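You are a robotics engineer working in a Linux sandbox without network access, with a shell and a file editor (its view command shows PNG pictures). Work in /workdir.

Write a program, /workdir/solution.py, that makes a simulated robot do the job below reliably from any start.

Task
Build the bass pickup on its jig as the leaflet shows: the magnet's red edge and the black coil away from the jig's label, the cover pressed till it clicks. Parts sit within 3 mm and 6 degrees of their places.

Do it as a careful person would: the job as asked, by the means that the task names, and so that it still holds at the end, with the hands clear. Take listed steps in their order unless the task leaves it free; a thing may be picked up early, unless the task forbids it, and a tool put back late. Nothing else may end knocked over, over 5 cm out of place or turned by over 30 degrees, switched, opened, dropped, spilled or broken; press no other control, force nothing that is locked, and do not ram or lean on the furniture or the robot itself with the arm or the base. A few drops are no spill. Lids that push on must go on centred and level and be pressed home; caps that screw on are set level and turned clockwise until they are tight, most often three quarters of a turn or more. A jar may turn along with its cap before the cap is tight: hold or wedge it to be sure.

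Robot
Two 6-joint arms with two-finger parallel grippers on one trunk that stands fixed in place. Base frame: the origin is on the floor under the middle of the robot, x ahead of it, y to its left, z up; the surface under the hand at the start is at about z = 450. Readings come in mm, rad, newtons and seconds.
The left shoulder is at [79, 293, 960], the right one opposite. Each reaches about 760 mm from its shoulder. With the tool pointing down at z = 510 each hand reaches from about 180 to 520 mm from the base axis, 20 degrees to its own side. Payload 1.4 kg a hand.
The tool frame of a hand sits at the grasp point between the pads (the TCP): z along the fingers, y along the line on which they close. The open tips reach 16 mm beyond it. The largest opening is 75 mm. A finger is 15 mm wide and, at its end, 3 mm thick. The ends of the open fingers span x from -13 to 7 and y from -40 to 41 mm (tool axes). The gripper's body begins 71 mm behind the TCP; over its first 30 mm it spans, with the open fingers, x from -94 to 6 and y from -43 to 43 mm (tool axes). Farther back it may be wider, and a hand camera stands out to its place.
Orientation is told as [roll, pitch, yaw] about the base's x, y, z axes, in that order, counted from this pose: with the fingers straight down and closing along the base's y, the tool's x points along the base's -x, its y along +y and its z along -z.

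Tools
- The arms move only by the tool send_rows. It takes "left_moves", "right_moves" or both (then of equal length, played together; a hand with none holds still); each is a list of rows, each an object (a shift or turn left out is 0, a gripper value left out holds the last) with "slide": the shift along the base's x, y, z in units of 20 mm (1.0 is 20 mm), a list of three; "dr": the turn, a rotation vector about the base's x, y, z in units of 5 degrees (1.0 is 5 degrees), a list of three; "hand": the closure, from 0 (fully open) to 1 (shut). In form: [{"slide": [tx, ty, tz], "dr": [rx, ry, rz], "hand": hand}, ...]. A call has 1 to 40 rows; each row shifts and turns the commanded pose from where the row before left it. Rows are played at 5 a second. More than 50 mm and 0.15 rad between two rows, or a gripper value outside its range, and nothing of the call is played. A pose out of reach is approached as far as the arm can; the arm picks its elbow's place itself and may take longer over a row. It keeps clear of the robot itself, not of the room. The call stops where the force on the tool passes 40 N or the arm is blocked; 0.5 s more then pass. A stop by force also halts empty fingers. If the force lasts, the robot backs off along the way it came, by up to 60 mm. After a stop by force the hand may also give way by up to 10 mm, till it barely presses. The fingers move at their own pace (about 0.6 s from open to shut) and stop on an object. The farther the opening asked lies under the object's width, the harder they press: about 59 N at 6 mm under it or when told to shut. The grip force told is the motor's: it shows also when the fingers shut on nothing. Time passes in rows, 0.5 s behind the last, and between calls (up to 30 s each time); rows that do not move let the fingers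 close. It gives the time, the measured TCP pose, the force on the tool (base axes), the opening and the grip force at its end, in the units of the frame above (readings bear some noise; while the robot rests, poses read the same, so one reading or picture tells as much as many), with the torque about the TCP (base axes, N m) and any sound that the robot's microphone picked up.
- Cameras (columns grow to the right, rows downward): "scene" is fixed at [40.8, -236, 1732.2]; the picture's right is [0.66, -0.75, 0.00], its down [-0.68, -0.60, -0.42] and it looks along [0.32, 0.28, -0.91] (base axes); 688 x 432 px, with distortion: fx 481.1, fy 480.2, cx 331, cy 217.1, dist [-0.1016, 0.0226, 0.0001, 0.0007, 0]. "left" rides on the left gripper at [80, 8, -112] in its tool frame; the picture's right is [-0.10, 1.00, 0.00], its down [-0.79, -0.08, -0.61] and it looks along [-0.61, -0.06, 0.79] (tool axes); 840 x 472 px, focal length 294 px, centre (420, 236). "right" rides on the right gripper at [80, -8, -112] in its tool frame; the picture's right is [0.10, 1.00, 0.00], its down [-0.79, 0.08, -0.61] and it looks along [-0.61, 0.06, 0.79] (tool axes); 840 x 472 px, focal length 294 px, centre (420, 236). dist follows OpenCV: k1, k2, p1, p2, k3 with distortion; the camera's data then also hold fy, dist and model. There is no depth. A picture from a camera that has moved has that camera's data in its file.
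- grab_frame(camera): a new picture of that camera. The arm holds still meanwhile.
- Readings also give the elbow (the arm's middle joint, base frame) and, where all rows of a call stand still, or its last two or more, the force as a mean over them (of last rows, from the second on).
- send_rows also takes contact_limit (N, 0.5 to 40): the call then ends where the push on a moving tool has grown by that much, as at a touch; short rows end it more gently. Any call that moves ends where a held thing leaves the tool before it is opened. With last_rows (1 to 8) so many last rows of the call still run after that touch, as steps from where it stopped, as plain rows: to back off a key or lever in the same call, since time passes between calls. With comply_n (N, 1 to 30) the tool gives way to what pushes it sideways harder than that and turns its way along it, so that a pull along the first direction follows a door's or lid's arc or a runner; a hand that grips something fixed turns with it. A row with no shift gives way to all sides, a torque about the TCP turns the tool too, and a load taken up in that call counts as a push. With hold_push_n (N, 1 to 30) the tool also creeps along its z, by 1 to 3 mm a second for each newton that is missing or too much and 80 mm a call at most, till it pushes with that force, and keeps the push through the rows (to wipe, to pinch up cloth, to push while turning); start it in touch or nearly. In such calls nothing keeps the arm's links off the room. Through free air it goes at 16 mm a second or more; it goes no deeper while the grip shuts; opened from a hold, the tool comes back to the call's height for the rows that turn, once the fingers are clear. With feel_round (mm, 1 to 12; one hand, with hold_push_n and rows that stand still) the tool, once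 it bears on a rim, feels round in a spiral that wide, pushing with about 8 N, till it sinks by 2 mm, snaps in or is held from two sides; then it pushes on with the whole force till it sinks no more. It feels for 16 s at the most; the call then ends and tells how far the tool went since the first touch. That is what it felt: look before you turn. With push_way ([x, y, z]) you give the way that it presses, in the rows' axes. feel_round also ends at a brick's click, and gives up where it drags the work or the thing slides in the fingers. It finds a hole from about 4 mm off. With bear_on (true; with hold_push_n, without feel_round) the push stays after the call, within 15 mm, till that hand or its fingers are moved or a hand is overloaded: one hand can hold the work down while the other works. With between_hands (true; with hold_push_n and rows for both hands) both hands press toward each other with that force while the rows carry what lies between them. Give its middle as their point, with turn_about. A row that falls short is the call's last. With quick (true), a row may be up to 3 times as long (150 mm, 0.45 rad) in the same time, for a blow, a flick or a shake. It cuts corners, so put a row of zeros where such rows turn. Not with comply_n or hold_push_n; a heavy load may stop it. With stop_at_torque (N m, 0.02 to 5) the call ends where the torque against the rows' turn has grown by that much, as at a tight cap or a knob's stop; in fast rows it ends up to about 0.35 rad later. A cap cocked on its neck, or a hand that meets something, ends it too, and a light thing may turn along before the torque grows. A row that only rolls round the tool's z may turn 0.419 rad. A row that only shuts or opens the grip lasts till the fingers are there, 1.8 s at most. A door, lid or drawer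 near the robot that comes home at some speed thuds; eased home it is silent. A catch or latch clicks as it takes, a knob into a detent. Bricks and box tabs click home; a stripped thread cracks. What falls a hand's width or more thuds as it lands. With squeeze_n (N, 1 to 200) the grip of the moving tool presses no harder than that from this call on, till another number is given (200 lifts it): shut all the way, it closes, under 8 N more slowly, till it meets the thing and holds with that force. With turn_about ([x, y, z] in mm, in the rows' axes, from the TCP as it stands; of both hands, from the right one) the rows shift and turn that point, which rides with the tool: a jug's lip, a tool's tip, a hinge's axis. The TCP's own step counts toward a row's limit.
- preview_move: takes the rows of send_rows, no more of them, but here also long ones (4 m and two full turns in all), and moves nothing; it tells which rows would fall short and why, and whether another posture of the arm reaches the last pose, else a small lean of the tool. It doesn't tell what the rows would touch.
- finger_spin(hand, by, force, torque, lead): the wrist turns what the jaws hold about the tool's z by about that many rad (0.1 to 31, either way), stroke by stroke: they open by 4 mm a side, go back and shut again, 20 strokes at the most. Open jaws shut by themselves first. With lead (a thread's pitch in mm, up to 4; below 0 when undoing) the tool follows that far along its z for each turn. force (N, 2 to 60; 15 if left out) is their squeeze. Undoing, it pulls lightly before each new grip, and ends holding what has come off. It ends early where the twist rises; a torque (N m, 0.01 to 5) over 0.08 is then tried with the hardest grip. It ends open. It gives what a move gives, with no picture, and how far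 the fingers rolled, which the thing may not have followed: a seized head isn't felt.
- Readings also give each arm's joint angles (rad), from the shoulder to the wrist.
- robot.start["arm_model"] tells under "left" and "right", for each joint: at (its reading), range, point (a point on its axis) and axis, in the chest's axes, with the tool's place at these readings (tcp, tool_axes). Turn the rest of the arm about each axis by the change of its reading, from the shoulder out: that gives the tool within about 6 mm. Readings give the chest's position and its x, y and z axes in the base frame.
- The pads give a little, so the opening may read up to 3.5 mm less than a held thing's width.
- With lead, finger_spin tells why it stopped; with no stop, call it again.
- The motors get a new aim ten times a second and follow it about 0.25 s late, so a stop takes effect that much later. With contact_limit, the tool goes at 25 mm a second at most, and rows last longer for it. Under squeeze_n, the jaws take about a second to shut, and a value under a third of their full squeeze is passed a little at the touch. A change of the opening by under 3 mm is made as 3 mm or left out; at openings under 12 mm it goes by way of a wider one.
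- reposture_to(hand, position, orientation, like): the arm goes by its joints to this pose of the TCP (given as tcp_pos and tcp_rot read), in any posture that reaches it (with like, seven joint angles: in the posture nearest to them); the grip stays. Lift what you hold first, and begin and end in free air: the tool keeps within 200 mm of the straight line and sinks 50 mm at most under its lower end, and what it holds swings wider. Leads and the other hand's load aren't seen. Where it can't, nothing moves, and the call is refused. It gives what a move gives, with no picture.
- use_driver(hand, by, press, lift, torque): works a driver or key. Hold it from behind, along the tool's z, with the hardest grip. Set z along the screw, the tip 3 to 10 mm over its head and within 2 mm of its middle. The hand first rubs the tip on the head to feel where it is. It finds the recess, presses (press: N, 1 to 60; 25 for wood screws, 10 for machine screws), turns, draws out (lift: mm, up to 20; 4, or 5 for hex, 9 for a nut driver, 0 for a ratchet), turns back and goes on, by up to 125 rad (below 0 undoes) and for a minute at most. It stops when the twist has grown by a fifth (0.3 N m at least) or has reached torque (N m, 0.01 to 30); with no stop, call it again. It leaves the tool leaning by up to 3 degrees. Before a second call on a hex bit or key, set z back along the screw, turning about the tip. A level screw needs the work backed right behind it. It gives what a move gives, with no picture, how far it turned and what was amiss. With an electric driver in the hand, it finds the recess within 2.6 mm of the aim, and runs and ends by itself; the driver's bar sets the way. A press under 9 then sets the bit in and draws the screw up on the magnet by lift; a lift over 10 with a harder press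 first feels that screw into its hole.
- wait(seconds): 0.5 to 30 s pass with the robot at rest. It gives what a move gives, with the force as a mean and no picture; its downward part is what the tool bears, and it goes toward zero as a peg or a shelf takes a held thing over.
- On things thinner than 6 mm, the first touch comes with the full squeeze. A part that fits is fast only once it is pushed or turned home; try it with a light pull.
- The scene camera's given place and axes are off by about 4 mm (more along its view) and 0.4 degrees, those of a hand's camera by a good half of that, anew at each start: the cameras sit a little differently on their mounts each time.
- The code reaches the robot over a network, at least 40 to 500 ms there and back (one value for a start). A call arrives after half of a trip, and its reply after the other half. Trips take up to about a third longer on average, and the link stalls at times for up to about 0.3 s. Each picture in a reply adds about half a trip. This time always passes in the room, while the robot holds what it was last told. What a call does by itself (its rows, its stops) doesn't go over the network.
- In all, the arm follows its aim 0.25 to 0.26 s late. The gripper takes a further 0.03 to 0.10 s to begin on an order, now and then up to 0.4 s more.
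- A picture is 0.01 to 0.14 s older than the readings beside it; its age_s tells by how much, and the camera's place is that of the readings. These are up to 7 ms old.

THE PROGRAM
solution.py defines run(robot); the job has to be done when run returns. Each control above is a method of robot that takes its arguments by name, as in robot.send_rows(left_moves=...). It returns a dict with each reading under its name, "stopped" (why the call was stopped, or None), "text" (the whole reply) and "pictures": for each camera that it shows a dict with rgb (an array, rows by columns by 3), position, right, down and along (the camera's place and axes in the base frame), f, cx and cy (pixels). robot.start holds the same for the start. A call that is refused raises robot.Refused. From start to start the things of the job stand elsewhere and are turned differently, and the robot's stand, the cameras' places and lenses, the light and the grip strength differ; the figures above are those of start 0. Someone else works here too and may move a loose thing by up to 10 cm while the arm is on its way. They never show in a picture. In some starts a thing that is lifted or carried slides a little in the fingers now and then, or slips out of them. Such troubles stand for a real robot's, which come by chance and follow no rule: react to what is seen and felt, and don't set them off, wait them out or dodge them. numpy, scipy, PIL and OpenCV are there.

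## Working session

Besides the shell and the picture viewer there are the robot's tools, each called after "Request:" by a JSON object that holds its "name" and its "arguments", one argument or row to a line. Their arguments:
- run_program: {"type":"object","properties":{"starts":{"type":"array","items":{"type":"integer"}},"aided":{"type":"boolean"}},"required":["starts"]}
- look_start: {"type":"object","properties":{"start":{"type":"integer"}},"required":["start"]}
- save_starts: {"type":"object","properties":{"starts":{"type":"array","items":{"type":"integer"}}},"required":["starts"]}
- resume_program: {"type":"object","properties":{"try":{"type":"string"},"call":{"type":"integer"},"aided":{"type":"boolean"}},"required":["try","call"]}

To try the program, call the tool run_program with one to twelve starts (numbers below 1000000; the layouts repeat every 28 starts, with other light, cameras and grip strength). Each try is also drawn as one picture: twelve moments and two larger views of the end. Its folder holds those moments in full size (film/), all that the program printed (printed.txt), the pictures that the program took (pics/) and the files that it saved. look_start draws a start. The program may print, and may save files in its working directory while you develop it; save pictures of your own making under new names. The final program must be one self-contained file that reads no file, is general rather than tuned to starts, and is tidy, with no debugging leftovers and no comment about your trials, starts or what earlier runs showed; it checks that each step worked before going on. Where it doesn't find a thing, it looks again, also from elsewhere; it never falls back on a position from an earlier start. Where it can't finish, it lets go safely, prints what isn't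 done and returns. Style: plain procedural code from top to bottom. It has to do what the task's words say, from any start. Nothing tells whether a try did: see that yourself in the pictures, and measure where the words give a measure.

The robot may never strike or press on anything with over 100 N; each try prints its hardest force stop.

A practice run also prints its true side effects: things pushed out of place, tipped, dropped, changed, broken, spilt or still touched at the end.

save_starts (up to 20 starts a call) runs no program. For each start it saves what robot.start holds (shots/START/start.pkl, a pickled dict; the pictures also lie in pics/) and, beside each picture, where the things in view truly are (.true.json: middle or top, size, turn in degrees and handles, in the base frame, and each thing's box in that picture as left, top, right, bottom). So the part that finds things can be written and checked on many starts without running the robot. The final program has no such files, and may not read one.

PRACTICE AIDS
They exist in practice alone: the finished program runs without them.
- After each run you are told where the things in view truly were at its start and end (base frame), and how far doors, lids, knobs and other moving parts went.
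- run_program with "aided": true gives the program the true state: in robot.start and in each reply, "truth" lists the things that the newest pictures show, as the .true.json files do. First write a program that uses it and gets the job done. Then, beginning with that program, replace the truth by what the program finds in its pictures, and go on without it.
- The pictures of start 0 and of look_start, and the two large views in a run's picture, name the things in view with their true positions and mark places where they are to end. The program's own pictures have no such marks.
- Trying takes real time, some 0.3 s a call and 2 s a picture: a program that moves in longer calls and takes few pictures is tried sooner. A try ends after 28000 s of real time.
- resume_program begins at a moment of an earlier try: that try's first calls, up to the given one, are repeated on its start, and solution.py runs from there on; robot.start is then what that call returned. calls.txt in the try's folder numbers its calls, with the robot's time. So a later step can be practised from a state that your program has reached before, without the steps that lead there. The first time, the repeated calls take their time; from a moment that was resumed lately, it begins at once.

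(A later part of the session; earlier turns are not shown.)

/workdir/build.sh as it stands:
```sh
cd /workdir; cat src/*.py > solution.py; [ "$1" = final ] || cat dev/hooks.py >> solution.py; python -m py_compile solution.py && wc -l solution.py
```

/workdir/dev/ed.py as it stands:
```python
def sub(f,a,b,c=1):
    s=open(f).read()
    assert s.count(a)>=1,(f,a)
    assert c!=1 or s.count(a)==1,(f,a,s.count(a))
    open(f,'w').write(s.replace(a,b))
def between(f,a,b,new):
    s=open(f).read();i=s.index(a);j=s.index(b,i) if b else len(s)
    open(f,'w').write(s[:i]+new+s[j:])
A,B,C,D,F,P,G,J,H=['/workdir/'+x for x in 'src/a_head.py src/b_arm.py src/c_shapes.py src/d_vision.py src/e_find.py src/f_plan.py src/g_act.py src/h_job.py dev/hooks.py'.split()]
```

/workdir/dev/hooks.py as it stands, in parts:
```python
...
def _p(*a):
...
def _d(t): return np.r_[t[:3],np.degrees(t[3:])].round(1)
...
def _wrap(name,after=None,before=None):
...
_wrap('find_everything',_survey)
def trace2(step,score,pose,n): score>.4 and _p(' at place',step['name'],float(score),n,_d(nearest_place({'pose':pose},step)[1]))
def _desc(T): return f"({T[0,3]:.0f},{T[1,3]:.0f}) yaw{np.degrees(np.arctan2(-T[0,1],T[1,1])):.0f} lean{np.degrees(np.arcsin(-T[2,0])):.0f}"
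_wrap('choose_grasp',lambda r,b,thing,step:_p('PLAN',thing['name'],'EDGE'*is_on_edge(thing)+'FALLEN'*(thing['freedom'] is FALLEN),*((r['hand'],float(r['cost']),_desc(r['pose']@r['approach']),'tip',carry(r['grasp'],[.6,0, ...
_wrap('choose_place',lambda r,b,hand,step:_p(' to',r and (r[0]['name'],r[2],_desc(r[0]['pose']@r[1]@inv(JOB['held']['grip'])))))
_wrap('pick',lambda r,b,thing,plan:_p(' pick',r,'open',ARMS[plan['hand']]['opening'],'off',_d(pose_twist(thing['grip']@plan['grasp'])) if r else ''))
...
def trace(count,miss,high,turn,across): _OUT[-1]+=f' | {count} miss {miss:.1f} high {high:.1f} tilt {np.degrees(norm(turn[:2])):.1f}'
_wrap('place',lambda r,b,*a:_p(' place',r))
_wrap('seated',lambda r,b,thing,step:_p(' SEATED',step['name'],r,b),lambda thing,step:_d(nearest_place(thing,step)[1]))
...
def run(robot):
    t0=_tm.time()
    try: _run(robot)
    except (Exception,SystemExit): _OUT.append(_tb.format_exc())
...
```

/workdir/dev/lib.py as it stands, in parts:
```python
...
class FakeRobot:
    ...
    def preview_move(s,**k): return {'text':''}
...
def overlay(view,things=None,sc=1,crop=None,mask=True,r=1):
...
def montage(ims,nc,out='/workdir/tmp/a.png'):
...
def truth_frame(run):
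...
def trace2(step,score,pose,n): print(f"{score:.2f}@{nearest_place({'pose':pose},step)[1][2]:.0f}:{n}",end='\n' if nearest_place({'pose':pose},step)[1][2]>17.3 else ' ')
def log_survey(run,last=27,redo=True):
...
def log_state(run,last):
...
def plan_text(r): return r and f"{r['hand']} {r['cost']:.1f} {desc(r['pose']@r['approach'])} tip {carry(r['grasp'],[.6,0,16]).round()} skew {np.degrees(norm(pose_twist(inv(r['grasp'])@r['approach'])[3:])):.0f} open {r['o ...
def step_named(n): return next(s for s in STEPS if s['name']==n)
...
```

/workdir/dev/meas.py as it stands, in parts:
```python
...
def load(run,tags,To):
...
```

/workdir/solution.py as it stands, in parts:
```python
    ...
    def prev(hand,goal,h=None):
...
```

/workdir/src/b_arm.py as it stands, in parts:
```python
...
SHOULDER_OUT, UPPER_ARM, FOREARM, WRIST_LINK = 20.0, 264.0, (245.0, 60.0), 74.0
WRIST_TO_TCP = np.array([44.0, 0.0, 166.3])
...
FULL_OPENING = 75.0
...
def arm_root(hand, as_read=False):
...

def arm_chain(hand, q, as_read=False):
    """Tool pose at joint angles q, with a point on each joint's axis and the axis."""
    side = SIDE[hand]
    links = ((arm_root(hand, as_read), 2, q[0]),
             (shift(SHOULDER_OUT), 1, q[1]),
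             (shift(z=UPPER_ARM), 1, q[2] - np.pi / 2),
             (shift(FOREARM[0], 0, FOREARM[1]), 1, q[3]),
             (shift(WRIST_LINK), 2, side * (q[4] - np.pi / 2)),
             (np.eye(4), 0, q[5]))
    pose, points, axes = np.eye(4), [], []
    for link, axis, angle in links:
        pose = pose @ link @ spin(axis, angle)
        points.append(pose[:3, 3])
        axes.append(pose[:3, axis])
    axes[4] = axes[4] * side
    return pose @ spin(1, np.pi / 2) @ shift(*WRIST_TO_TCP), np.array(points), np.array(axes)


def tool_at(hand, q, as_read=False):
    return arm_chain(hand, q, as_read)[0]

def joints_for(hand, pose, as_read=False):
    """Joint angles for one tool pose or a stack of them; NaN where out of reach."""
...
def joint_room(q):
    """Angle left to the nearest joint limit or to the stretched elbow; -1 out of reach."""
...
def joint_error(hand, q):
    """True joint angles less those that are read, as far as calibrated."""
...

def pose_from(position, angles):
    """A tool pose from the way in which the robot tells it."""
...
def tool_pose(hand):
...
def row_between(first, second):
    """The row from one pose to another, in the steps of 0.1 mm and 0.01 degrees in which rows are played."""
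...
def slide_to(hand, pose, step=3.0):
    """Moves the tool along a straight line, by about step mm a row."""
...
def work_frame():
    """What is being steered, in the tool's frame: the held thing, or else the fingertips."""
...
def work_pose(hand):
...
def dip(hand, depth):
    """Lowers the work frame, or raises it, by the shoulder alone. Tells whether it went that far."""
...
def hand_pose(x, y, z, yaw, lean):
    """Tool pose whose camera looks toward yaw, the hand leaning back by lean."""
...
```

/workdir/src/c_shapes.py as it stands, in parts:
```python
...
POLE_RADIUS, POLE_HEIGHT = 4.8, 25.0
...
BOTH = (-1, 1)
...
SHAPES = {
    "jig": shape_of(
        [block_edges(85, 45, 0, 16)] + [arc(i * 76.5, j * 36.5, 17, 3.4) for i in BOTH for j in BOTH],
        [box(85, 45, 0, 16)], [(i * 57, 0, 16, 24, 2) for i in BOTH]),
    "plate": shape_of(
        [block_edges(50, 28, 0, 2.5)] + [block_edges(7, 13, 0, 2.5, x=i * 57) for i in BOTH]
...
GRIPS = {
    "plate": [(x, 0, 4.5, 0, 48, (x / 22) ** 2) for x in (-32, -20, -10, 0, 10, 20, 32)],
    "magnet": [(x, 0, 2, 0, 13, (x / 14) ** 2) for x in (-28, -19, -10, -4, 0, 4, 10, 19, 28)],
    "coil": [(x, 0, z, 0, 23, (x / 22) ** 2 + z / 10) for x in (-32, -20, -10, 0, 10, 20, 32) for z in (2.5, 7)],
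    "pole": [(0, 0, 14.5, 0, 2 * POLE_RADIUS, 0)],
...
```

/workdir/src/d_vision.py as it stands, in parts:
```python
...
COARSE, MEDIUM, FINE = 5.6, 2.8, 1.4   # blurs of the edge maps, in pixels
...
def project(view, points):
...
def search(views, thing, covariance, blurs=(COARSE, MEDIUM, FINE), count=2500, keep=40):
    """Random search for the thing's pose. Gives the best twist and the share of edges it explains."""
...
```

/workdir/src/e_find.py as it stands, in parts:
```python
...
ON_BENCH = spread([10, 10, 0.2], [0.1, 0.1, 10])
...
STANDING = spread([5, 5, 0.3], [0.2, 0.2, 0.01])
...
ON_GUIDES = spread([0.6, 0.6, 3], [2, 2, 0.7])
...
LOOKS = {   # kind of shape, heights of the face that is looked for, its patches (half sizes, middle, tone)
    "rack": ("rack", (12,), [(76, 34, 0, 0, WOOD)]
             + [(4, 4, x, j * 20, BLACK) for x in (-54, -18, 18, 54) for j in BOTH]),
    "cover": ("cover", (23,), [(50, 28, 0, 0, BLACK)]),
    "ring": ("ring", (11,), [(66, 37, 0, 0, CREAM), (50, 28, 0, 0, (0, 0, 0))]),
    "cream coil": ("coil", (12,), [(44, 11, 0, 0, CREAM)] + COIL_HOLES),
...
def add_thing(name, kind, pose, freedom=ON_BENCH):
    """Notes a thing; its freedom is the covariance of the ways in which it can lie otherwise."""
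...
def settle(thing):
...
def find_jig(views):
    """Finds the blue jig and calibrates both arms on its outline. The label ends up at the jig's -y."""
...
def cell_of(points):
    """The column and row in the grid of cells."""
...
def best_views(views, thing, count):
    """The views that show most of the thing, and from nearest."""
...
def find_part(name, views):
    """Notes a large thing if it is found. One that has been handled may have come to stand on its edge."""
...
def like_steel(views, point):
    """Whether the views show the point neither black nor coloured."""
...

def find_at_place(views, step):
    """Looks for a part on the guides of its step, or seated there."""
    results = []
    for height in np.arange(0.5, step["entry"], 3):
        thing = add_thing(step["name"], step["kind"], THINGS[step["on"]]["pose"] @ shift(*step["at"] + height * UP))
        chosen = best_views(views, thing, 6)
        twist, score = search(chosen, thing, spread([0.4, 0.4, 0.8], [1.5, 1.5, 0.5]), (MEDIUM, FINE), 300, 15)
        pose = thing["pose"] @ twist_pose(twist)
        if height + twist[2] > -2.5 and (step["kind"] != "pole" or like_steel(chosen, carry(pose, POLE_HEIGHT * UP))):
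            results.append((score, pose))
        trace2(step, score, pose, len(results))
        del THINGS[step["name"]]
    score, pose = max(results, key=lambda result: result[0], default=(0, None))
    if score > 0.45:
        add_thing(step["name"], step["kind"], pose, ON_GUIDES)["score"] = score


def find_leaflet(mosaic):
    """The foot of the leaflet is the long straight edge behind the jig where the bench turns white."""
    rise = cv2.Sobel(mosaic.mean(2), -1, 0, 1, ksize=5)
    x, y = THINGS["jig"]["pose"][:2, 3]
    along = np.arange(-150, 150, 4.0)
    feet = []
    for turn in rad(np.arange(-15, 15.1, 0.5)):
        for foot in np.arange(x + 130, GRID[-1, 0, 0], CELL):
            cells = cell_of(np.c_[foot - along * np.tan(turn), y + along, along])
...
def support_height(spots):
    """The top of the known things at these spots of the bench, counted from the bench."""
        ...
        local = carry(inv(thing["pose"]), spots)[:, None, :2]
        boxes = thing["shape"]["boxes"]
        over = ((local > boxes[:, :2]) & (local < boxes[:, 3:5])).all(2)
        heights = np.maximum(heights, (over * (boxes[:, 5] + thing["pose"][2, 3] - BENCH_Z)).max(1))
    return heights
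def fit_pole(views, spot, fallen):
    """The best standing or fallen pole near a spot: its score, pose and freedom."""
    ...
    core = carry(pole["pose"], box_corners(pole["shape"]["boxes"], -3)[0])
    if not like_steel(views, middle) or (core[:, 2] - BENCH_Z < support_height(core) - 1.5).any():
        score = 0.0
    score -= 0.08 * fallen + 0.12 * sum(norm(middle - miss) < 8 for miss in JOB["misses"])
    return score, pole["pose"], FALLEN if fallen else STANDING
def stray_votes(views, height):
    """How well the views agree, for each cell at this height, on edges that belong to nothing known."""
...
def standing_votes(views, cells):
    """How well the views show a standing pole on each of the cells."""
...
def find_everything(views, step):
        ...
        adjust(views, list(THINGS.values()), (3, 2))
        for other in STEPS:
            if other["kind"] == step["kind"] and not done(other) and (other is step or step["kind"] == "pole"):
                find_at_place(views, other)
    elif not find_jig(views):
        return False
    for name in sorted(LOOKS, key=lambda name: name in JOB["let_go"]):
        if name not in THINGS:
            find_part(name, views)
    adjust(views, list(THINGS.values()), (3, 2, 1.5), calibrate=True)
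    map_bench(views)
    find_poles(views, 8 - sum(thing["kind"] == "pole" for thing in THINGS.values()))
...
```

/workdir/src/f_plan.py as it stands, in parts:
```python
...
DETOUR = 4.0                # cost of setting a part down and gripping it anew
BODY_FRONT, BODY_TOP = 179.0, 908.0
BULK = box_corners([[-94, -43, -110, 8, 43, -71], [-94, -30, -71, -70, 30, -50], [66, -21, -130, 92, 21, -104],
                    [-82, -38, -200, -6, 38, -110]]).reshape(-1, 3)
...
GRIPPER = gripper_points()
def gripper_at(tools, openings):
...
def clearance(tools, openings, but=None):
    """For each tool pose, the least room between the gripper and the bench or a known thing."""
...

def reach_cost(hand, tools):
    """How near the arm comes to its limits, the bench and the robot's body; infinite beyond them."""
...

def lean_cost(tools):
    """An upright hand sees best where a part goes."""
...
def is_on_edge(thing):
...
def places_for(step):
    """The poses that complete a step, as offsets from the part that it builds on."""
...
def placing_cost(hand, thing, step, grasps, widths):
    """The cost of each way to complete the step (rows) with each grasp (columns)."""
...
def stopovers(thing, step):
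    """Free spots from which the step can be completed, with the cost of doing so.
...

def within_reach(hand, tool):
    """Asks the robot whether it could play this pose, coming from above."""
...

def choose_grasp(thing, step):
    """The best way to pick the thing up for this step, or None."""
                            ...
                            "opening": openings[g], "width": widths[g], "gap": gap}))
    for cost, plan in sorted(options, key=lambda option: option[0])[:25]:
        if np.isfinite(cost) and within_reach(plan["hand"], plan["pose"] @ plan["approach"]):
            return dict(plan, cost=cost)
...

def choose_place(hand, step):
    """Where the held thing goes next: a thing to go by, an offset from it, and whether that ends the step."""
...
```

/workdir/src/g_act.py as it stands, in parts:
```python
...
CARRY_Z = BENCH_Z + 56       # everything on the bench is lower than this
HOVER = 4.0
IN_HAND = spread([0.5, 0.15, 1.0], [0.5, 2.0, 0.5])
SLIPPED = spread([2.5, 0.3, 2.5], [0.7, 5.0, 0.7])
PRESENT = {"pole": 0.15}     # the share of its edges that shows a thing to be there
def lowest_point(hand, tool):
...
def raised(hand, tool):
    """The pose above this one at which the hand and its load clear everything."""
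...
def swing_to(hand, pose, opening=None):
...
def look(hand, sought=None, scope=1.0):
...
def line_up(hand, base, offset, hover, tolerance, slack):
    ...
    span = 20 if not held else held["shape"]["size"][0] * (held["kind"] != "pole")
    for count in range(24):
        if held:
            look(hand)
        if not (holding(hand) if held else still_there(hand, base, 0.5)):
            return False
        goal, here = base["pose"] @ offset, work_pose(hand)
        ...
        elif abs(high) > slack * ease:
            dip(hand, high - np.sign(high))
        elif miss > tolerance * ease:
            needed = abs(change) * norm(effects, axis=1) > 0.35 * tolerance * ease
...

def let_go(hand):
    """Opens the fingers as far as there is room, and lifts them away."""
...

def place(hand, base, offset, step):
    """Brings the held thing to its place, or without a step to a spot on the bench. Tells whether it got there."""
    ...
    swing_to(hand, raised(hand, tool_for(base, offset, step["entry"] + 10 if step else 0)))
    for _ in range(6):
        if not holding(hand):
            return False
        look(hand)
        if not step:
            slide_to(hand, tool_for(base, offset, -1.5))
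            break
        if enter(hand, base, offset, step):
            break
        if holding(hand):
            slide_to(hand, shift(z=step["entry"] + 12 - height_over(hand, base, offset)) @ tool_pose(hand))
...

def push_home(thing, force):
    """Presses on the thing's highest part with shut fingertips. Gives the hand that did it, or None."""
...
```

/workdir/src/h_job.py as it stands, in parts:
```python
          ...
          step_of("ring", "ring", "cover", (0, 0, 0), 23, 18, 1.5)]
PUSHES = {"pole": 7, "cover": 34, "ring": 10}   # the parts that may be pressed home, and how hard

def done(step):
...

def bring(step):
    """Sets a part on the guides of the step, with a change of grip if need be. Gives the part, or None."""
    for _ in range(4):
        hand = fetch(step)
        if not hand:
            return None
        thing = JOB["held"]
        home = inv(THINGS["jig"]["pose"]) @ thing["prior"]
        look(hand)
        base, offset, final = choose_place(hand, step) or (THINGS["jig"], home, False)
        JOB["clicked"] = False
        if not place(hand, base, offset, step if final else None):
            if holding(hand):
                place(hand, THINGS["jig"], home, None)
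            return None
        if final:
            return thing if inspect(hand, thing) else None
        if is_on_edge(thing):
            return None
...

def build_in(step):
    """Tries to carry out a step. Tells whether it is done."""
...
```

```bash
cd /workdir && cat > tmp/s.py <<'E'
exec(open('/workdir/dev/lib.py').read())
import re,collections
D=pickle.load(open('runs/029_start15/prev.pkl','rb'))
for d in D: print(len(d),sum(t is not None and 'short' not in t for p,t in d),sum(t is not None and 'short' not in t for p,t in d[:100]),collections.Counter(re.search(r'row \d: [^;]*',t)[0] for p,t in d if t and 'short' in t))
rows=[(p,t,op) for d,op in zip(D,(75,15)) for p,t in d if t and ('short' not in t or "body" in t)]
rows+=[(p,t,75) for p,t in pickle.load(open('runs/028_start15/prev.pkl','rb')) if 'short' not in t or re.search("row [45]: the arm would meet the robot's body",t)]
ok=np.array(['short' not in t for p,t,o in rows]);T=np.array([hand_pose(*p) for p,t,o in rows]);O=np.array([o for p,t,o in rows])
def dist(P,X,Z): return np.hypot(np.maximum(P[...,0]-X,0),np.maximum(P[...,2]-Z,0))+np.minimum(np.maximum(P[...,0]-X,P[...,2]-Z),0)
from scipy.optimize import minimize
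def margin(v,parts=False):
    X,Z=v[:2];ax,az,ar,bx,bz,br,by,cx,cy,cz,cr,fx,fy,fz,fr,tx,tr=v[2:]
    pts=np.tile(np.array([[ax,0,az],[bx,by,bz],[bx,-by,bz],[cx,cy,cz],[fx,fy,fz],[fx,-fy,fz],[tx,1,16],[tx,-1,16]]),(len(T),1,1));r=np.array([ar,br,br,cr,fr,fr,tr,tr])
    pts[:,4:,1]+=O[:,None]/2*[1,-1,1,-1]
    P=np.einsum('nij,nkj->nki',T[:,:3,:3],pts)+T[:,None,:3,3]
    m=dist(P,X,Z)-r
    return m if parts else m.min(1)
def loss(v,s): return np.logaddexp(0,-margin(v)*np.where(ok,1,-1)/s).sum()+1e-3*((v-v0)**2).sum()
for X,Z in ((160,900),(140,880)):
    v=v0=np.array([X,Z,-44,-130,60,-80,-70,30,30,80,8,-125,25,0,10,-20,20,0,15.])
    for s in (6,3,1.5,.7): v=minimize(loss,v,args=(s,),method='BFGS').x
    m=margin(v);print(v.round(),((m>0)!=ok).sum(),len(ok),np.sort(m[ok])[:5],np.sort(m[~ok])[-8:],np.bincount(margin(v,True).argmin(1)[~ok]))
E
python tmp/s.py
```

```text
450 172 36 Counter({"row 5: the arm would meet the robot's body": 258, "row 4: the arm would meet the robot's body": 7, 'row 4: joint 4 at its end (1 is at the shoulder)': 3, 'row 3: joint 4 at its end (1 is at the shoulder)': 1})
450 308 70 Counter({"row 5: the arm would meet the robot's body": 126, 'row 4: joint 4 at its end (1 is at the shoulder)': 3, "row 4: the arm would meet the robot's body": 3, 'row 3: joint 4 at its end (1 is at the shoulder)': 1})
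100 70 70 Counter({"row 5: the arm would meet the robot's body": 28, 'row 4: joint 4 at its end (1 is at the shoulder)': 1, 'row 3: joint 4 at its end (1 is at the shoulder)': 1})
[ 152.  875.  -45. -131.   57.  -90.  -77.   24.   42.   81.   10. -146.   26.  -18.   -5.  -49.   47.   22.  -11.] 101 1741 [-8.68 -7.02 -6.72 -6.33 -5.62] [ 7.25  7.77  7.92  8.24  8.39  9.13  9.42 17.72] [ 21  45 151 251 166 342  28  16]
[ 152.  873.  -45. -131.   58.  -89.  -78.   25.   40.   81.   10. -145.   26.  -21.   -7.  -48.   49.   22.  -11.] 101 1741 [-8.7  -6.77 -6.44 -6.16 -5.48] [ 7.64  7.74  7.88  8.36  8.72  9.08  9.33 17.74] [ 20  45 142 252 167 350  28  16]
```

```bash
cd /workdir && cat > tmp/s.py <<'E'
exec(open('/workdir/dev/lib.py').read())
import re,collections
D=pickle.load(open('runs/029_start15/prev.pkl','rb'))
rows=[(p,t,op) for d,op in zip(D,(75,15)) for p,t in d if t and ('short' not in t or "row 5" in t)]
rows+=[(p,t,75) for p,t in pickle.load(open('runs/028_start15/prev.pkl','rb')) if 'short' not in t or re.search("row [5]: the arm would meet the robot's body",t)]
ok=np.array(['short' not in t for p,t,o in rows]);T=np.array([hand_pose(*p) for p,t,o in rows]);O=np.array([o for p,t,o in rows])
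def dist(P,X,Z): return np.hypot(np.maximum(P[...,0]-X,0),np.maximum(P[...,2]-Z,0))+np.minimum(np.maximum(P[...,0]-X,P[...,2]-Z),0)
# greedy cover by points (fixed, or riding on the fingers)
def world(pts,ride):
    pts=np.tile(np.array(pts,float),(len(T),1,1));pts[:,:,1]+=O[:,None]/2*np.sign(pts[:,:,1])*ride
    return np.einsum('nij,nkj->nki',T[:,:3,:3],pts)+T[:,None,:3,3]
cands={}
for x in (-110,-94,-70,-44,-20,-6,0,6,40,66,80,92):
  for z in (16,0,-20,-40,-55,-70,-90,-110,-130,-150,-166,-200,-240):
    for y,ride in ((0,0),(20,0),(43,0),(60,0),(3,1),(10,1),(20,1)):
        cands[x,y,z,ride]=world([[x,y,z],[x,-y,z]],ride)
for X,Z in ((150,880),(160,900),(140,860),(165,860),(165,880)):
    DD={n:dist(P,X,Z).min(1) for n,P in cands.items()}
    left=~ok;print(X,Z,left.sum())
    for it in range(7):
        best=max(((left&(d<np.sort(d[ok])[1])).sum(),n,np.sort(d[ok])[1]) for n,d in DD.items())
        left=left&~(DD[best[1]]<best[2]);print('  ',best[1],round(best[2],1),best[0],left.sum())
E
python tmp/s.py
```

```text
150 880 547
   (0, 20, -55, 1) 20.0 282 265
   (92, 0, -130, 0) 1.7 123 142
   (-94, 20, -70, 1) 16.9 80 62
   (92, 10, -130, 1) -9.8 13 49
   (-6, 3, -40, 1) 31.3 8 41
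   (92, 0, -150, 0) 12.7 6 35
   (0, 3, 16, 1) 3.3 4 31
160 900 547
   (0, 20, -55, 1) 10.0 282 265
   (80, 0, -150, 0) 3.6 133 132
   (-94, 20, -90, 1) 6.6 72 60
   (-94, 20, -55, 1) 2.2 9 51
   (-6, 3, -40, 1) 21.3 8 43
   (92, 3, -150, 1) -19.0 7 36
   (0, 3, 16, 1) -6.7 4 32
140 860 547
   (0, 20, -55, 1) 30.0 282 265
   (92, 0, -130, 0) 21.7 132 133
   (-70, 3, -70, 1) 49.6 75 58
   (80, 3, -130, 1) 12.7 9 49
   (-6, 3, -40, 1) 41.3 8 41
   (-94, 20, -55, 1) 23.3 7 34
   (0, 3, 16, 1) 13.3 4 30
165 860 547
   (0, 20, -55, 1) 5.0 282 265
   (80, 0, -110, 0) 3.7 125 140
   (-70, 3, -70, 1) 24.6 74 66
   (80, 3, -110, 1) -7.0 13 53
   (-6, 3, -40, 1) 16.3 8 45
   (-94, 20, 16, 1) -33.3 5 40
   (0, 3, 16, 1) -11.7 4 36
165 880 547
   (0, 20, -55, 1) 5.0 282 265
   (92, 20, -110, 0) -18.7 119 146
   (-94, 20, -70, 1) 1.9 74 72
   (92, 20, -110, 1) -28.8 12 60
   (-94, 20, -55, 1) -1.7 9 51
   (-6, 3, -40, 1) 16.3 8 43
   (92, 0, -130, 0) -4.6 7 36
```

```bash
cd /workdir && sed -i '/^# greedy/,$d' tmp/s.py && cat >> tmp/s.py <<'E'
P=np.array([gripper_at(t,o) for t,o in zip(T,O)])
print(len(ok),(~ok).sum())
for Z in range(850,930,10):
    a=np.where(P[...,2]<Z,P[...,0],999).min(1)
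    print(Z,[(X,int((ok&(a<X)).sum()),int((~ok&(a>=X)).sum())) for X in range(158,180,4)])
a=np.where(P[...,2]<890,P[...,0],999)
for i in np.where(~ok&(a.min(1)>172))[0][:20]: print(np.r_[rows[i][0][:3],np.degrees(rows[i][0][3:])].round(),O[i],a[i].min().round(),P[i][P[i,:,0].argmin()].round(),GRIPPER[P[i,:,0].argmin()])
E
python tmp/s.py
```

```text
1268 547
850 [(158, 32, 110), (162, 60, 63), (166, 112, 30), (170, 192, 18), (174, 279, 16), (178, 355, 10)]
860 [(158, 82, 77), (162, 117, 30), (166, 181, 3), (170, 259, 1), (174, 348, 0), (178, 418, 0)]
870 [(158, 138, 63), (162, 167, 24), (166, 230, 0), (170, 305, 0), (174, 396, 0), (178, 464, 0)]
880 [(158, 174, 58), (162, 205, 20), (166, 266, 0), (170, 345, 0), (174, 428, 0), (178, 491, 0)]
890 [(158, 217, 57), (162, 252, 19), (166, 310, 0), (170, 384, 0), (174, 456, 0), (178, 515, 0)]
900 [(158, 239, 54), (162, 275, 16), (166, 327, 0), (170, 411, 0), (174, 480, 0), (178, 533, 0)]
910 [(158, 250, 54), (162, 285, 16), (166, 336, 0), (170, 417, 0), (174, 489, 0), (178, 540, 0)]
920 [(158, 254, 53), (162, 289, 16), (166, 341, 0), (170, 422, 0), (174, 489, 0), (178, 540, 0)]
```

```bash
cd /workdir && cat > tmp/e.py <<'E'
exec(open('/workdir/dev/ed.py').read())
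# stacks of joint angles
between(B,'def arm_chain(','def tool_at(','''def arm_chain(hand, q, as_read=False):
    """Tool pose at joint angles q (or a stack of them), with a point on each joint's axis and the axis."""
    side, q = SIDE[hand], np.transpose(q)
    links = ((arm_root(hand, as_read), 2, q[0]),
             (shift(SHOULDER_OUT), 1, q[1]),
             (shift(z=UPPER_ARM), 1, q[2] - np.pi / 2),
             (shift(FOREARM[0], 0, FOREARM[1]), 1, q[3]),
             (shift(WRIST_LINK), 2, side * (q[4] - np.pi / 2)),
             (np.eye(4), 0, q[5]))
    pose, points, axes = np.eye(4), [], []
    for link, axis, angle in links:
        pose = pose @ link @ spin(axis, angle)
        points.append(pose[..., :3, 3])
        axes.append(pose[..., :3, axis])
    axes[4] = axes[4] * side
    return pose @ spin(1, np.pi / 2) @ shift(*WRIST_TO_TCP), np.array(points), np.array(axes)


''')
sub(B,'''def pose_from(position''','''def pose_as_read(hand, tools):
    """What the robot would read with its tool truly at this pose, or at a stack of them."""
    return tool_at(hand, joints_for(hand, tools) - joint_error(hand, ARMS[hand]["q"]), True)


def pose_from(position''')
sub(P,'BODY_FRONT, BODY_TOP = 179.0, 908.0','BODY_FRONT, BODY_TOP = 163.0, 858.0')
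between(P,'def reach_cost(','def lean_cost(','''def body_cost(points):
    """How near each set of points comes to the robot's body."""
    ahead = np.where(points[..., 2] < BODY_TOP, points[..., 0], np.inf).min(-1) - BODY_FRONT
    return np.where(ahead > 0, 2 * np.maximum(1 - ahead / 20, 0) ** 2, np.inf)


def reach_cost(hand, tools):
    """How near the arm comes to its limits, the bench and the robot's body; infinite beyond them."""
    stack = tools.reshape(-1, 4, 4)
    room = np.minimum(joint_room(joints_for(hand, stack)), joint_room(joints_for(hand, shift(z=50) @ stack)) + 0.02)
    bulk = carry(stack, BULK)
    above = bulk[..., 2].min(1) - BENCH_Z
    cost = 0.15 / np.maximum(room, 1e-3) + np.maximum(1 - above / 12, 0) ** 2 + body_cost(bulk + [8, 0, 0])
    return np.where((room > 0.03) & (above > 2), cost, np.inf).reshape(tools.shape[:-2])


def pose_cost(hand, tools, openings, but=None):
    """The cost of reach and of tight room together."""
    cost = reach_cost(hand, tools)
    able = np.isfinite(cost)
    if able.any():
        tools, openings = tools[able], np.broadcast_to(openings, cost.shape)[able]
        room = clearance(tools, openings, but)
        cost[able] += np.where(room > 0, 3 * np.maximum(1 - room / 4.5, 0) ** 2, np.inf)
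        cost[able] += body_cost(gripper_at(pose_as_read(hand, tools), openings))
    return cost


''')
between(P,'def within_reach(','def choose_grasp(','''def within_reach(hand, tool, opening=None):
    """Asks the robot whether it could play this pose, coming from above, with its fingers so far open."""
    arm = ARMS[hand]
    use(hand)
    if opening and tool[0, 3] < BODY_FRONT + 110 and abs(opening - arm["opening"]) > 3:
        set_fingers(hand, opening)
    goal = shift(x=-2) @ pose_as_read(hand, tool)
    path = [arm["command"], joints_for(hand, shift(z=50) @ goal, True)]
    poses = [tool_at(hand, q, True) for q in np.linspace(*path, 5)] + [shift(z=-3) @ goal]
    if np.isnan(poses).any():
        return False
    reply = JOB["robot"].preview_move(**{hand + "_moves": [row_between(a, b) for a, b in zip(poses, poses[1:])]})
    return "would fall short" not in reply["text"]


''')
sub(P,'''    for cost, plan in sorted(options, key=lambda option: option[0])[:25]:
        if np.isfinite(cost) and within_reach(plan["hand"], plan["pose"] @ plan["approach"]):''','''    for cost, plan in sorted(options, key=lambda option: option[0])[:60]:
        if np.isfinite(cost) and within_reach(plan["hand"], plan["pose"] @ plan["approach"], plan["opening"]):''')
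sub(C,'''for x in (-32, -20, -10, 0, 10, 20, 32)],
    "magnet"''','''for x in (-32, -20, -10, 0, 10, 20, 32)]
    + [(x, j * 21, 5.5, 0, 6, 1 + (x / 22) ** 2) for x in (-29, -8, 0, 8, 29) for j in BOTH],
    "magnet"''')
sub(H,"_wrap('place',","""_pv={}
def _wr(r,b,hand,tool,opening=None):
    if not r: _p('  refused',hand,_desc(tool),_pv.get('t','')[20:110])
_wrap('within_reach',_wr)
_wrap('place',""")
sub(H,"    t0=_tm.time()\n","""    t0=_tm.time();pm=robot.preview_move
    def pv(**k):
        r=pm(**k);_pv['t']=r['text'];return r
    try: robot.preview_move=pv
    except Exception: pass
""")
E
python tmp/e.py
cat > tmp/s.py <<'E'
exec(open('/workdir/dev/lib.py').read())
def use(h): pass
def set_fingers(*a): pass
for run,names in (('027_start15',['plate','magnet','cover']),('027_start19',['plate','cover']),('027_start8',['black coil']),('027_start5',['black coil','cream coil'])):
    for n in names:
        log_state(run,27)
        for s in STEPS:
            if s['name']==n: break
            if s['name'] in THINGS: del THINGS[s['name']]
            add_thing(s['name'],s['kind'],THINGS[s['on']]['pose']@shift(*s['at']))['loose']=False
        t0=time.time();r=choose_grasp(THINGS[n],step_named(n))
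        print(run,n,plan_text(r),round(time.time()-t0,1),len(stopovers(THINGS[n],step_named(n))[0]), r and placing_cost(r['hand'],THINGS[n],step_named(n),r['grasp'][None],r['width']).ravel())
E
python tmp/s.py
```

```text
027_start15 plate left 3.2 (215,185) yaw-71 lean-6 tip [  0. -21.   6.] skew 0 open 24 1.2 0 [ inf 0.68]
027_start15 magnet right 3.2 (224,-155) yaw-86 lean-10 tip [0. 0. 3.] skew 0 open 31 1.8 120 [1.78]
027_start15 cover right 2.0 (231,-11) yaw75 lean-5 tip [-10.   0.   7.] skew 0 open 74 3.3 4 [ inf 0.56]
027_start19 plate right 1.0 (240,77) yaw81 lean0 tip [-10.   0.   4.] skew 0 open 66 2.5 94 [ inf 0.34]
027_start19 cover right 2.3 (235,-62) yaw-62 lean-10 tip [0. 0. 8.] skew 0 open 74 1.9 160 [0.54  inf]
027_start8 black coil right 3.0 (226,-198) yaw47 lean0 tip [0. 0. 7.] skew 0 open 41 2.5 306 [ inf 1.69]
027_start5 black coil left 16.4 (653,-1) yaw-50 lean50 tip [20.  0. 11.] skew 30 open 54 1.3 280 [  inf 17.09]
027_start5 cream coil right 1.9 (392,-120) yaw-34 lean10 tip [10.  0.  3.] skew 0 open 41 1.7 358 [1.15  inf]
```

```bash
cd /workdir && grep -n "SURVEY\|PLAN pole\|pick False" runs/027_start19/out.txt | cut -c1-200; cat > tmp/s.py <<'E'
exec(open('/workdir/dev/lib.py').read())
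V=log_survey('027_start19',27)
print(THINGS['jig']['pose'][:3,3])
G,TT=truth_frame('027_start19')
P=[t['centre'] for t in TT if 'pole piece' in t['name']]
for p in P: print(p.round(),[(n,round(t['score'],2)) for n,t in THINGS.items() if t['kind']=='pole' and norm(t['pose'][:2,3]-p[:2])<10])
miss=[p for p in P if not any(t['kind']=='pole' and norm(t['pose'][:2,3]-p[:2])<10 for t in THINGS.values())]
for n in [n for n in THINGS if n.startswith('pole')]: del THINGS[n]
sv=stray_votes(V,23);cells=sv>0.012;st=standing_votes(V,cells)
for p in P:
    c=np.round(cell_of(p)).astype(int);w=np.s_[c[1]-3:c[1]+4,c[0]-3:c[0]+4]
    print(p.round(),sv[w].max().round(3),st[w].max().round(2),fit_pole(V,np.r_[p[:2],740],False)[0])
p=miss[0];pole=add_thing('x','pole',on_bench(*p[:2]))
ims=[overlay(v,sc=4,crop=tuple(project(v,carry(pole['pose'],[0,0,12])))+(80,70),r=.5) for v in best_views(V,pole,8)]
montage(ims,4)
E
python tmp/s.py
```

```text
1:  144 SURVEY#27 True cover:0.66 ring:0.75 cream c:0.60 black c:0.71 magnet:0.76 plate:0.79^ pole 1:0.57 pole 2:0.54 pole 3:0.49 pole 4:0.46 pole 5:0.46 pole 6:0.44 pole 7:0.41 pole 8:0.28^
75:  436 PLAN pole 1  left 1.60 (564,115) yaw90 lean-15 tip [ 0.  0. 14.] skew 0.00 open 28
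97:  518 PLAN pole 2  left 0.95 (405,245) yaw75 lean-5 tip [ 0.  0. 14.] skew 0.00 open 28
114:  570 PLAN pole 3  right 2.72 (577,-74) yaw30 lean25 tip [ 0.  0. 14.] skew 0.00 open 28
131:  632 PLAN pole 4  right 0.91 (302,65) yaw150 lean-5 tip [ 0.  0. 14.] skew 0.00 open 28
158:  726 PLAN pole 5  left 0.83 (337,191) yaw60 lean-5 tip [ 0.  0. 14.] skew 0.00 open 28
176:  794 PLAN pole 6  none
177:  794 PLAN pole 7  left 1.04 (318,-46) yaw-150 lean-10 tip [ 0.  0. 15.] skew 0.00 open 28
194:  862 PLAN pole 6  right 1.20 (395,-129) yaw90 lean10 tip [ 0.  0. 15.] skew 0.00 open 28
212:  931 PLAN pole 8 FALLEN none
214: 1069 SURVEY#180 True cover:0.72 ring:0.83 rest:0.78 pole 1:0.31^
216: 1069 PLAN pole 1 FALLEN left 4.53 (240,384) yaw-45 lean-34 tip [ 0.  0. 14.] skew 0.00 open 28
219: 1115  pick False open 28.20 off 
221: 1253 SURVEY#210 True rest:0.78 cover:0.68 ring:0.82 pole 1:0.31^
223: 1253 PLAN pole 1 FALLEN none
225: 1424 SURVEY#238 True rest:0.78 cover:0.70 ring:0.82 pole 1:0.35^
227: 1424 PLAN pole 1 FALLEN left 5.67 (242,386) yaw-39 lean-35 tip [ 0.  0. 14.] skew 0.00 open 17
230: 1470  pick False open 16.60 off 
cover:0.67 ring:0.75 cream c:0.60 black c:0.71 magnet:0.76 plate:0.79^ pole 1:0.57 pole 2:0.55 pole 3:0.49 pole 4:0.46 pole 5:0.45 pole 6:0.42 pole 7:0.41 pole 8:0.32^
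[384.   -33.02 739.96]
[434. -12. 752.] []
[303.  64. 752.] [('pole 4', np.float64(0.46))]
[336. 188. 752.] [('pole 5', np.float64(0.45))]
[583. -71. 752.] [('pole 3', np.float64(0.49))]
[404. 243. 752.] [('pole 2', np.float64(0.55))]
[321. -46. 752.] [('pole 7', np.float64(0.41))]
[564. 110. 752.] [('pole 1', np.float64(0.57))]
[ 394. -127.  752.] [('pole 6', np.float64(0.42))]
[434. -12. 752.] 0.104 0.31 0.0
[303.  64. 752.] 0.078 0.37 0.46228619107217356
[336. 188. 752.] 0.107 0.39 0.46250808015513895
[583. -71. 752.] 0.095 0.45 0.4869209222150399
[404. 243. 752.] 0.111 0.42 0.5526826115061408
[321. -46. 752.] 0.107 0.36 0.41475975005386767
[564. 110. 752.] 0.113 0.48 0.566978381096028
[ 394. -127.  752.] 0.097 0.31 0.4429571828731492
```

View /workdir/tmp/a.png

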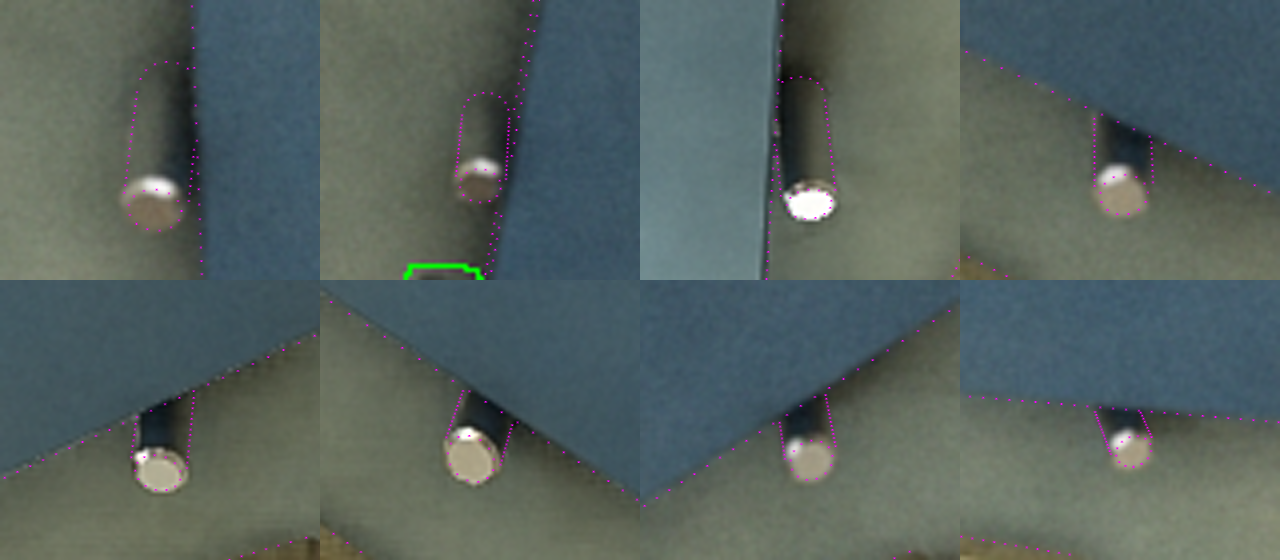

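```bash
cd /workdir && cat > tmp/e.py <<'E'
exec(open('/workdir/dev/ed.py').read())
sub(F,'''    if not like_steel(views, middle) or (core[:, 2] - BENCH_Z < support_height(core) - 1.5).any():
        score = 0.0
''','''    steel = like_steel(views, middle) or not fallen and like_steel(views, carry(pole["pose"], POLE_HEIGHT * UP))
    if not steel or (core[:, 2] - BENCH_Z < support_height(core) - 1.5).any():
        score = 0.0
''')
sub(F,'''        trace2(step, score, pose, len(results))
''','')
sub(F,'''def find_at_place(views, step):
    """Looks for a part on the guides of its step, or seated there."""
    results = []
    for height in np.arange(0.5, step["entry"], 3):
        thing = add_thing(step["name"], step["kind"], THINGS[step["on"]]["pose"] @ shift(*step["at"] + height * UP))
''','''def find_at_place(views, step):
    """Looks for a part on the guides of its step, or seated there, if it has been over them."""
    place, results = THINGS[step["on"]]["pose"] @ shift(*step["at"]), []
    for height in np.arange(0.5, step["entry"], 3) if step["name"] in JOB["begun"] else ():
        thing = add_thing(step["name"], step["kind"], place @ shift(z=height))
''')
sub(F,'''        add_thing(step["name"], step["kind"], pose, ON_GUIDES)["score"] = score
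''','''        add_thing(step["name"], step["kind"], pose, ON_GUIDES)["score"] = score
''')
sub(F,'''        for other in STEPS:
            if other["kind"] == step["kind"] and not done(other) and (other is step or step["kind"] == "pole"):
                find_at_place(views, other)
    elif not find_jig(views):
        return False
    for name in sorted(LOOKS, key=lambda name: name in JOB["let_go"]):
        if name not in THINGS:
            find_part(name, views)
''','''    elif not find_jig(views):
        return False
    for name in sorted(LOOKS, key=lambda name: name in JOB["let_go"]):
        if name not in THINGS:
            find_part(name, views)
    find_at_place(views, step)
''')
between(F,'def find_at_place(','def find_leaflet(','''def find_at_place(views, step):
    """Looks for a part on the guides of its step, if it has been let go there and is not seen clearly elsewhere."""
    place, fits = THINGS[step["on"]]["pose"] @ shift(*step["at"]), []
    found = THINGS.get(step["name"])
    if found and norm((found["pose"] - place)[:2, 3]) > 8 and found["score"] > 0.55:
        return
    if not any(norm((pose - place)[:2, 3]) < 12 for name, pose in JOB["let_go"].items()
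               if name == step["name"] or step["kind"] == "pole" and name not in LOOKS):
        return
    THINGS.pop(step["name"], None)
    for height in np.arange(0.5, step["entry"], 3):
        part = {"shape": SHAPES[step["kind"]], "pose": place @ shift(z=height)}
        chosen = best_views(views, part, 6)
        twist, score = search(chosen, part, spread([0.4, 0.4, 0.8], [1.5, 1.5, 0.5]), (MEDIUM, FINE), 300, 15)
        pose = part["pose"] @ twist_pose(twist)
        if height + twist[2] > -2.5 and (step["kind"] != "pole" or like_steel(chosen, carry(pose, POLE_HEIGHT * UP))):
            fits.append((score, pose))
    score, pose = max(fits, key=lambda fit: fit[0], default=(0, None))
    if score > (found["score"] - 0.05 if found else 0.45):
        add_thing(step["name"], step["kind"], pose, ON_GUIDES)["score"] = score
    elif found:
        THINGS[step["name"]] = found


''')
sub(G,'''    for count in range(24):
        if held:''','''    blocked = 0
    for count in range(24):
        if held:''')
sub(G,'''        if not (holding(hand) if held else still_there(hand, base, 0.5)):
            return False''','''        if blocked > 2 or not (holding(hand) if held else still_there(hand, base, 0.5)):
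            return False''')
sub(G,'''            dip(hand, high - np.sign(high))
''','''            blocked += not dip(hand, high - np.sign(high)) and high > 0
''')
sub(G,'''    boxes = thing["shape"]["boxes"]
    tops =''','''    boxes = thing["shape"]["boxes"]
    boxes = boxes[(boxes[:, 3:5] - boxes[:, :2]).min(1) > 5]
    tops =''')
sub(J,'PUSHES = {"pole": 7, "cover": 34, "ring": 10} ','PUSHES = {"plate": 7, "coil": 7, "pole": 7, "cover": 34, "ring": 10} ')
sub(H,"def trace2(step,score,pose,n): score>.4 and _p(' at place',step['name'],float(score),n,_d(nearest_place({'pose':pose},step)[1]))\n",
"_wrap('find_at_place',lambda r,b,views,step:step['name'] in THINGS and THINGS[step['name']]['freedom'] is ON_GUIDES and _p(' at place',b,float(THINGS[step['name']]['score']),_d(nearest_place(THINGS[step['name']],step)[1])),lambda views,step:step['name'] in THINGS and (THINGS[step['name']]['score'].round(2),_d(nearest_place(THINGS[step['name']],step)[1])))\n")
E
python tmp/e.py; sed -n '/^def find_everything/,$p' src/e_find.py
```

```text
def find_everything(views, step):
    """Finds the jig, the fixtures and all parts that are not built in yet. Tells whether there is a jig."""
    for thing in [thing for thing in THINGS.values() if thing["loose"]]:
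        del THINGS[thing["name"]]
    if "jig" in THINGS:
        for view in views:
            align_view(view, THINGS["jig"], 3)
        adjust(views, list(THINGS.values()), (3, 2))
    elif not find_jig(views):
        return False
    for name in sorted(LOOKS, key=lambda name: name in JOB["let_go"]):
        if name not in THINGS:
            find_part(name, views)
    find_at_place(views, step)
    adjust(views, list(THINGS.values()), (3, 2, 1.5), calibrate=True)
    map_bench(views)
    find_poles(views, 8 - sum(thing["kind"] == "pole" for thing in THINGS.values()))
    for thing in THINGS.values():
        settle(thing)
    return True
```

```bash
cd /workdir && cat > tmp/e.py <<'E'
exec(open('/workdir/dev/ed.py').read())
between(F,'def find_at_place(','    THINGS.pop(step["name"], None)','''def find_at_place(views, step):
    """Looks for a part on the guides of its step. A large one has to have been let go there."""
    place, fits = THINGS[step["on"]]["pose"] @ shift(*step["at"]), []
    found, left = THINGS.get(step["name"]), JOB["let_go"].get(step["name"], shift())
    if step["kind"] != "pole" and norm((left - place)[:2, 3]) > 15:
        return
    if found and norm((found["pose"] - place)[:2, 3]) > 8 and found["score"] > 0.55:
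        return
''')
sub(G,'''    for _ in range(6):
        if not holding(hand):
            return False
        look(hand)
''','''    for aside in ENTRY_AIMS:
        if not holding(hand):
            return False
        look(hand)
''')
sub(G,'''        if enter(hand, base, offset, step):
            break
''','''        if enter(hand, base, offset @ shift(*aside * held["grip"][0, :2]), step):
            break
''')
sub(G,'HOVER = 4.0\n','HOVER = 4.0\nENTRY_AIMS = (0, 0, 0.8, -0.8, 1.6, -1.6)   # along the line of sight, where the camera judges worst\n')
sub(H,'>2700','>3000')
E
python tmp/e.py; sh build.sh; cat > tmp/s.py <<'E'
exec(open('/workdir/dev/lib.py').read())
V=log_survey('027_start19',27)
V=log_survey('027_start16',118)
print(THINGS['magnet']['score'],THINGS['magnet']['freedom'] is ON_GUIDES,nearest_place(THINGS['magnet'],STEPS[1])[1])
V=log_survey('027_start16',338)
print(THINGS['cover']['pose'][:3,3])
E
python tmp/s.py
```

```text
1942 solution.py
cover:0.67 ring:0.75 cream c:0.60 black c:0.71 magnet:0.76 plate:0.79^ pole 1:0.57 pole 2:0.55 pole 3:0.49 pole 4:0.46 pole 5:0.45 pole 6:0.42 pole 7:0.41 pole 8:0.40
rest:0.78 cover:0.72 ring:0.79 cream c:0.65 black c:0.73 magnet:0.77^ pole 1:0.47 pole 2:0.47 pole 3:0.47 pole 4:0.46 pole 5:0.45 pole 6:0.43 pole 7:0.45^ pole 8:0.41^
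0.7734021327829378 False [-0.37 -5.38  2.12 -0.36  0.01  0.02]
rest:0.78 cover:0.73 ring:0.80
[ 286.61 -115.72  740.15]
```

```bash
cd /workdir && cat > tmp/e.py <<'E'
exec(open('/workdir/dev/ed.py').read())
between(P,'def choose_place(',None,'''def spots_for(hand, step):
    """The stopovers that the held thing can be taken to, best first, and their costs."""
    thing = JOB["held"]
    spots, remaining = stopovers(thing, step)
    costs = pose_cost(hand, spots @ inv(thing["grip"]), thing["width"] + 10, thing) + remaining
    best = np.argsort(costs)[:min(np.isfinite(costs).sum(), 25)]
    return spots[best], costs[best]


def choose_place(hand, step):
    """The offset at which the held thing completes the step, or None if it had better be gripped anew."""
    thing, base, offsets = JOB["held"], THINGS[step["on"]], places_for(step)
    grasp = inv(thing["grip"])
    costs = placing_cost(hand, thing, step, grasp[None], thing["width"])[:, 0]
    limit = DETOUR if costs.min() < DETOUR else min(spots_for(hand, step)[1], default=np.inf)
    for k in np.argsort(costs):
        if costs[k] < limit and within_reach(hand, base["pose"] @ offsets[k] @ shift(z=step["drop"]) @ grasp):
            return offsets[k]
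    return None
''')
between(G,'def place(hand','def push_home(','''def place(hand, offset, step):
    """Sets the held thing on the guides of its step and lets go. Tells whether it got there."""
    held, base = JOB["held"], THINGS[step["on"]]
    if not swing_to(hand, raised(hand, tool_for(base, offset, step["entry"] + 10))):
        return False
    for aside in ENTRY_AIMS:
        if not holding(hand):
            return False
        look(hand)
        if enter(hand, base, offset @ shift(*aside * held["grip"][0, :2]), step):
            let_go(hand, base["pose"] @ offset)
            return True
        if holding(hand):
            slide_to(hand, shift(z=step["entry"] + 12 - height_over(hand, base, offset)) @ tool_pose(hand))
    return False


def set_down(hand, spots):
    """Lays the held thing on the first spot that can be reached, or else on whatever is below it.

    Tells whether it lies on one of the spots.
    """
    for spot in spots:
        if holding(hand) and within_reach(hand, spot @ inv(work_frame())):
            if swing_to(hand, raised(hand, spot @ inv(work_frame()))):
                look(hand)
                if holding(hand) and slide_to(hand, shift(z=-1.5) @ spot @ inv(work_frame())) and holding(hand):
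                    let_go(hand, spot)
                    return True
    if holding(hand):
        dip(hand, lowest_point(hand, tool_pose(hand)) - BENCH_Z)
    if holding(hand):
        let_go(hand, work_pose(hand))
    return False


''')
between(G,'def let_go(','def place(','''def let_go(hand, pose):
    """Opens the fingers as far as there is room, and lifts them away. The thing is expected to stay at the pose."""
    held = JOB["held"]
    openings = np.minimum(held["width"] + np.array([10, 7, 5]), FULL_OPENING)
    room = clearance(np.tile(shift(z=2) @ tool_pose(hand), (3, 1, 1)), openings, held)
    JOB["let_go"][held["name"]] = work_pose(hand)
    set_fingers(hand, openings[np.minimum(room, 1).argmax()])
    JOB["held"] = None
    held.update(pose=pose, freedom=STANDING if held["kind"] == "pole" else ON_BENCH)
    settle(held)
    if is_on_edge(held):
        slide_to(hand, tool_pose(hand) @ shift(z=-25))
    slide_to(hand, raised(hand, tool_pose(hand)), 5)


''')
between(J,'def bring(','def build_in(','''def bring(step):
    """Sets a part on the guides of the step, with a change of grip if need be. Gives the part, or None."""
    for _ in range(4):
        hand = fetch(step)
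        if not hand:
            return None
        thing, home = JOB["held"], JOB["held"]["prior"]
        JOB["clicked"] = False
        look(hand)
        offset = choose_place(hand, step)
        if offset is not None and place(hand, offset, step):
            return thing if inspect(hand, thing) else None
        if not (holding(hand) and set_down(hand, [*spots_for(hand, step)[0], home])) or is_on_edge(thing):
            return None
    return None


''')
sub(H,"""_p(' to',r and (r[0]['name'],r[2],_desc(r[0]['pose']@r[1]@inv(JOB['held']['grip'])))))""","""_p(' to',None if r is None else (step['on'],True,_desc(THINGS[step['on']]['pose']@r@inv(JOB['held']['grip'])))))
_wrap('set_down',lambda r,b,hand,spots:_p(' SETDOWN',r,len(spots),b['pose'][:3,3],_desc(b['pose']@inv(b['grip']))),lambda *a:JOB['held'])""")
sub(P,'''def pose_cost(hand, tools, openings, but=None):
    """The cost of reach and of tight room together."""
''','''def pose_cost(hand, tools, openings, but=None):
    """The cost of reach and of tight room together."""
''')
E
python tmp/e.py; sh build.sh; cat > tmp/s.py <<'E'
exec(open('/workdir/dev/lib.py').read())
def use(h): pass
def set_fingers(*a): pass
for run,names in (('027_start15',['plate']),('027_start5',['black coil','cream coil'])):
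    for n in names:
        log_state(run,27)
        for s in STEPS:
            if s['name']==n: break
            if s['name'] in THINGS: del THINGS[s['name']]
            add_thing(s['name'],s['kind'],THINGS[s['on']]['pose']@shift(*s['at']))['loose']=False
        r=choose_grasp(THINGS[n],step_named(n));t=THINGS[n];t.update(grip=inv(r['grasp']),width=r['width']);JOB['held']=t
        print(choose_place(r['hand'],step_named(n)),spots_for(r['hand'],step_named(n))[1][:3])
E
python tmp/s.py
```

```text
1953 solution.py
[[-1. -0.  0.  0.]
 [ 0. -1.  0.  0.]
 [ 0.  0.  1. 16.]
 [ 0.  0.  0.  1.]] []
None [7.88 8.   8.25]
[[  1.    0.    0.    0. ]
 [  0.    1.    0.  -12. ]
 [  0.    0.    1.   10.5]
 [  0.    0.    0.    1. ]] [6.12 6.17 6.19]
```

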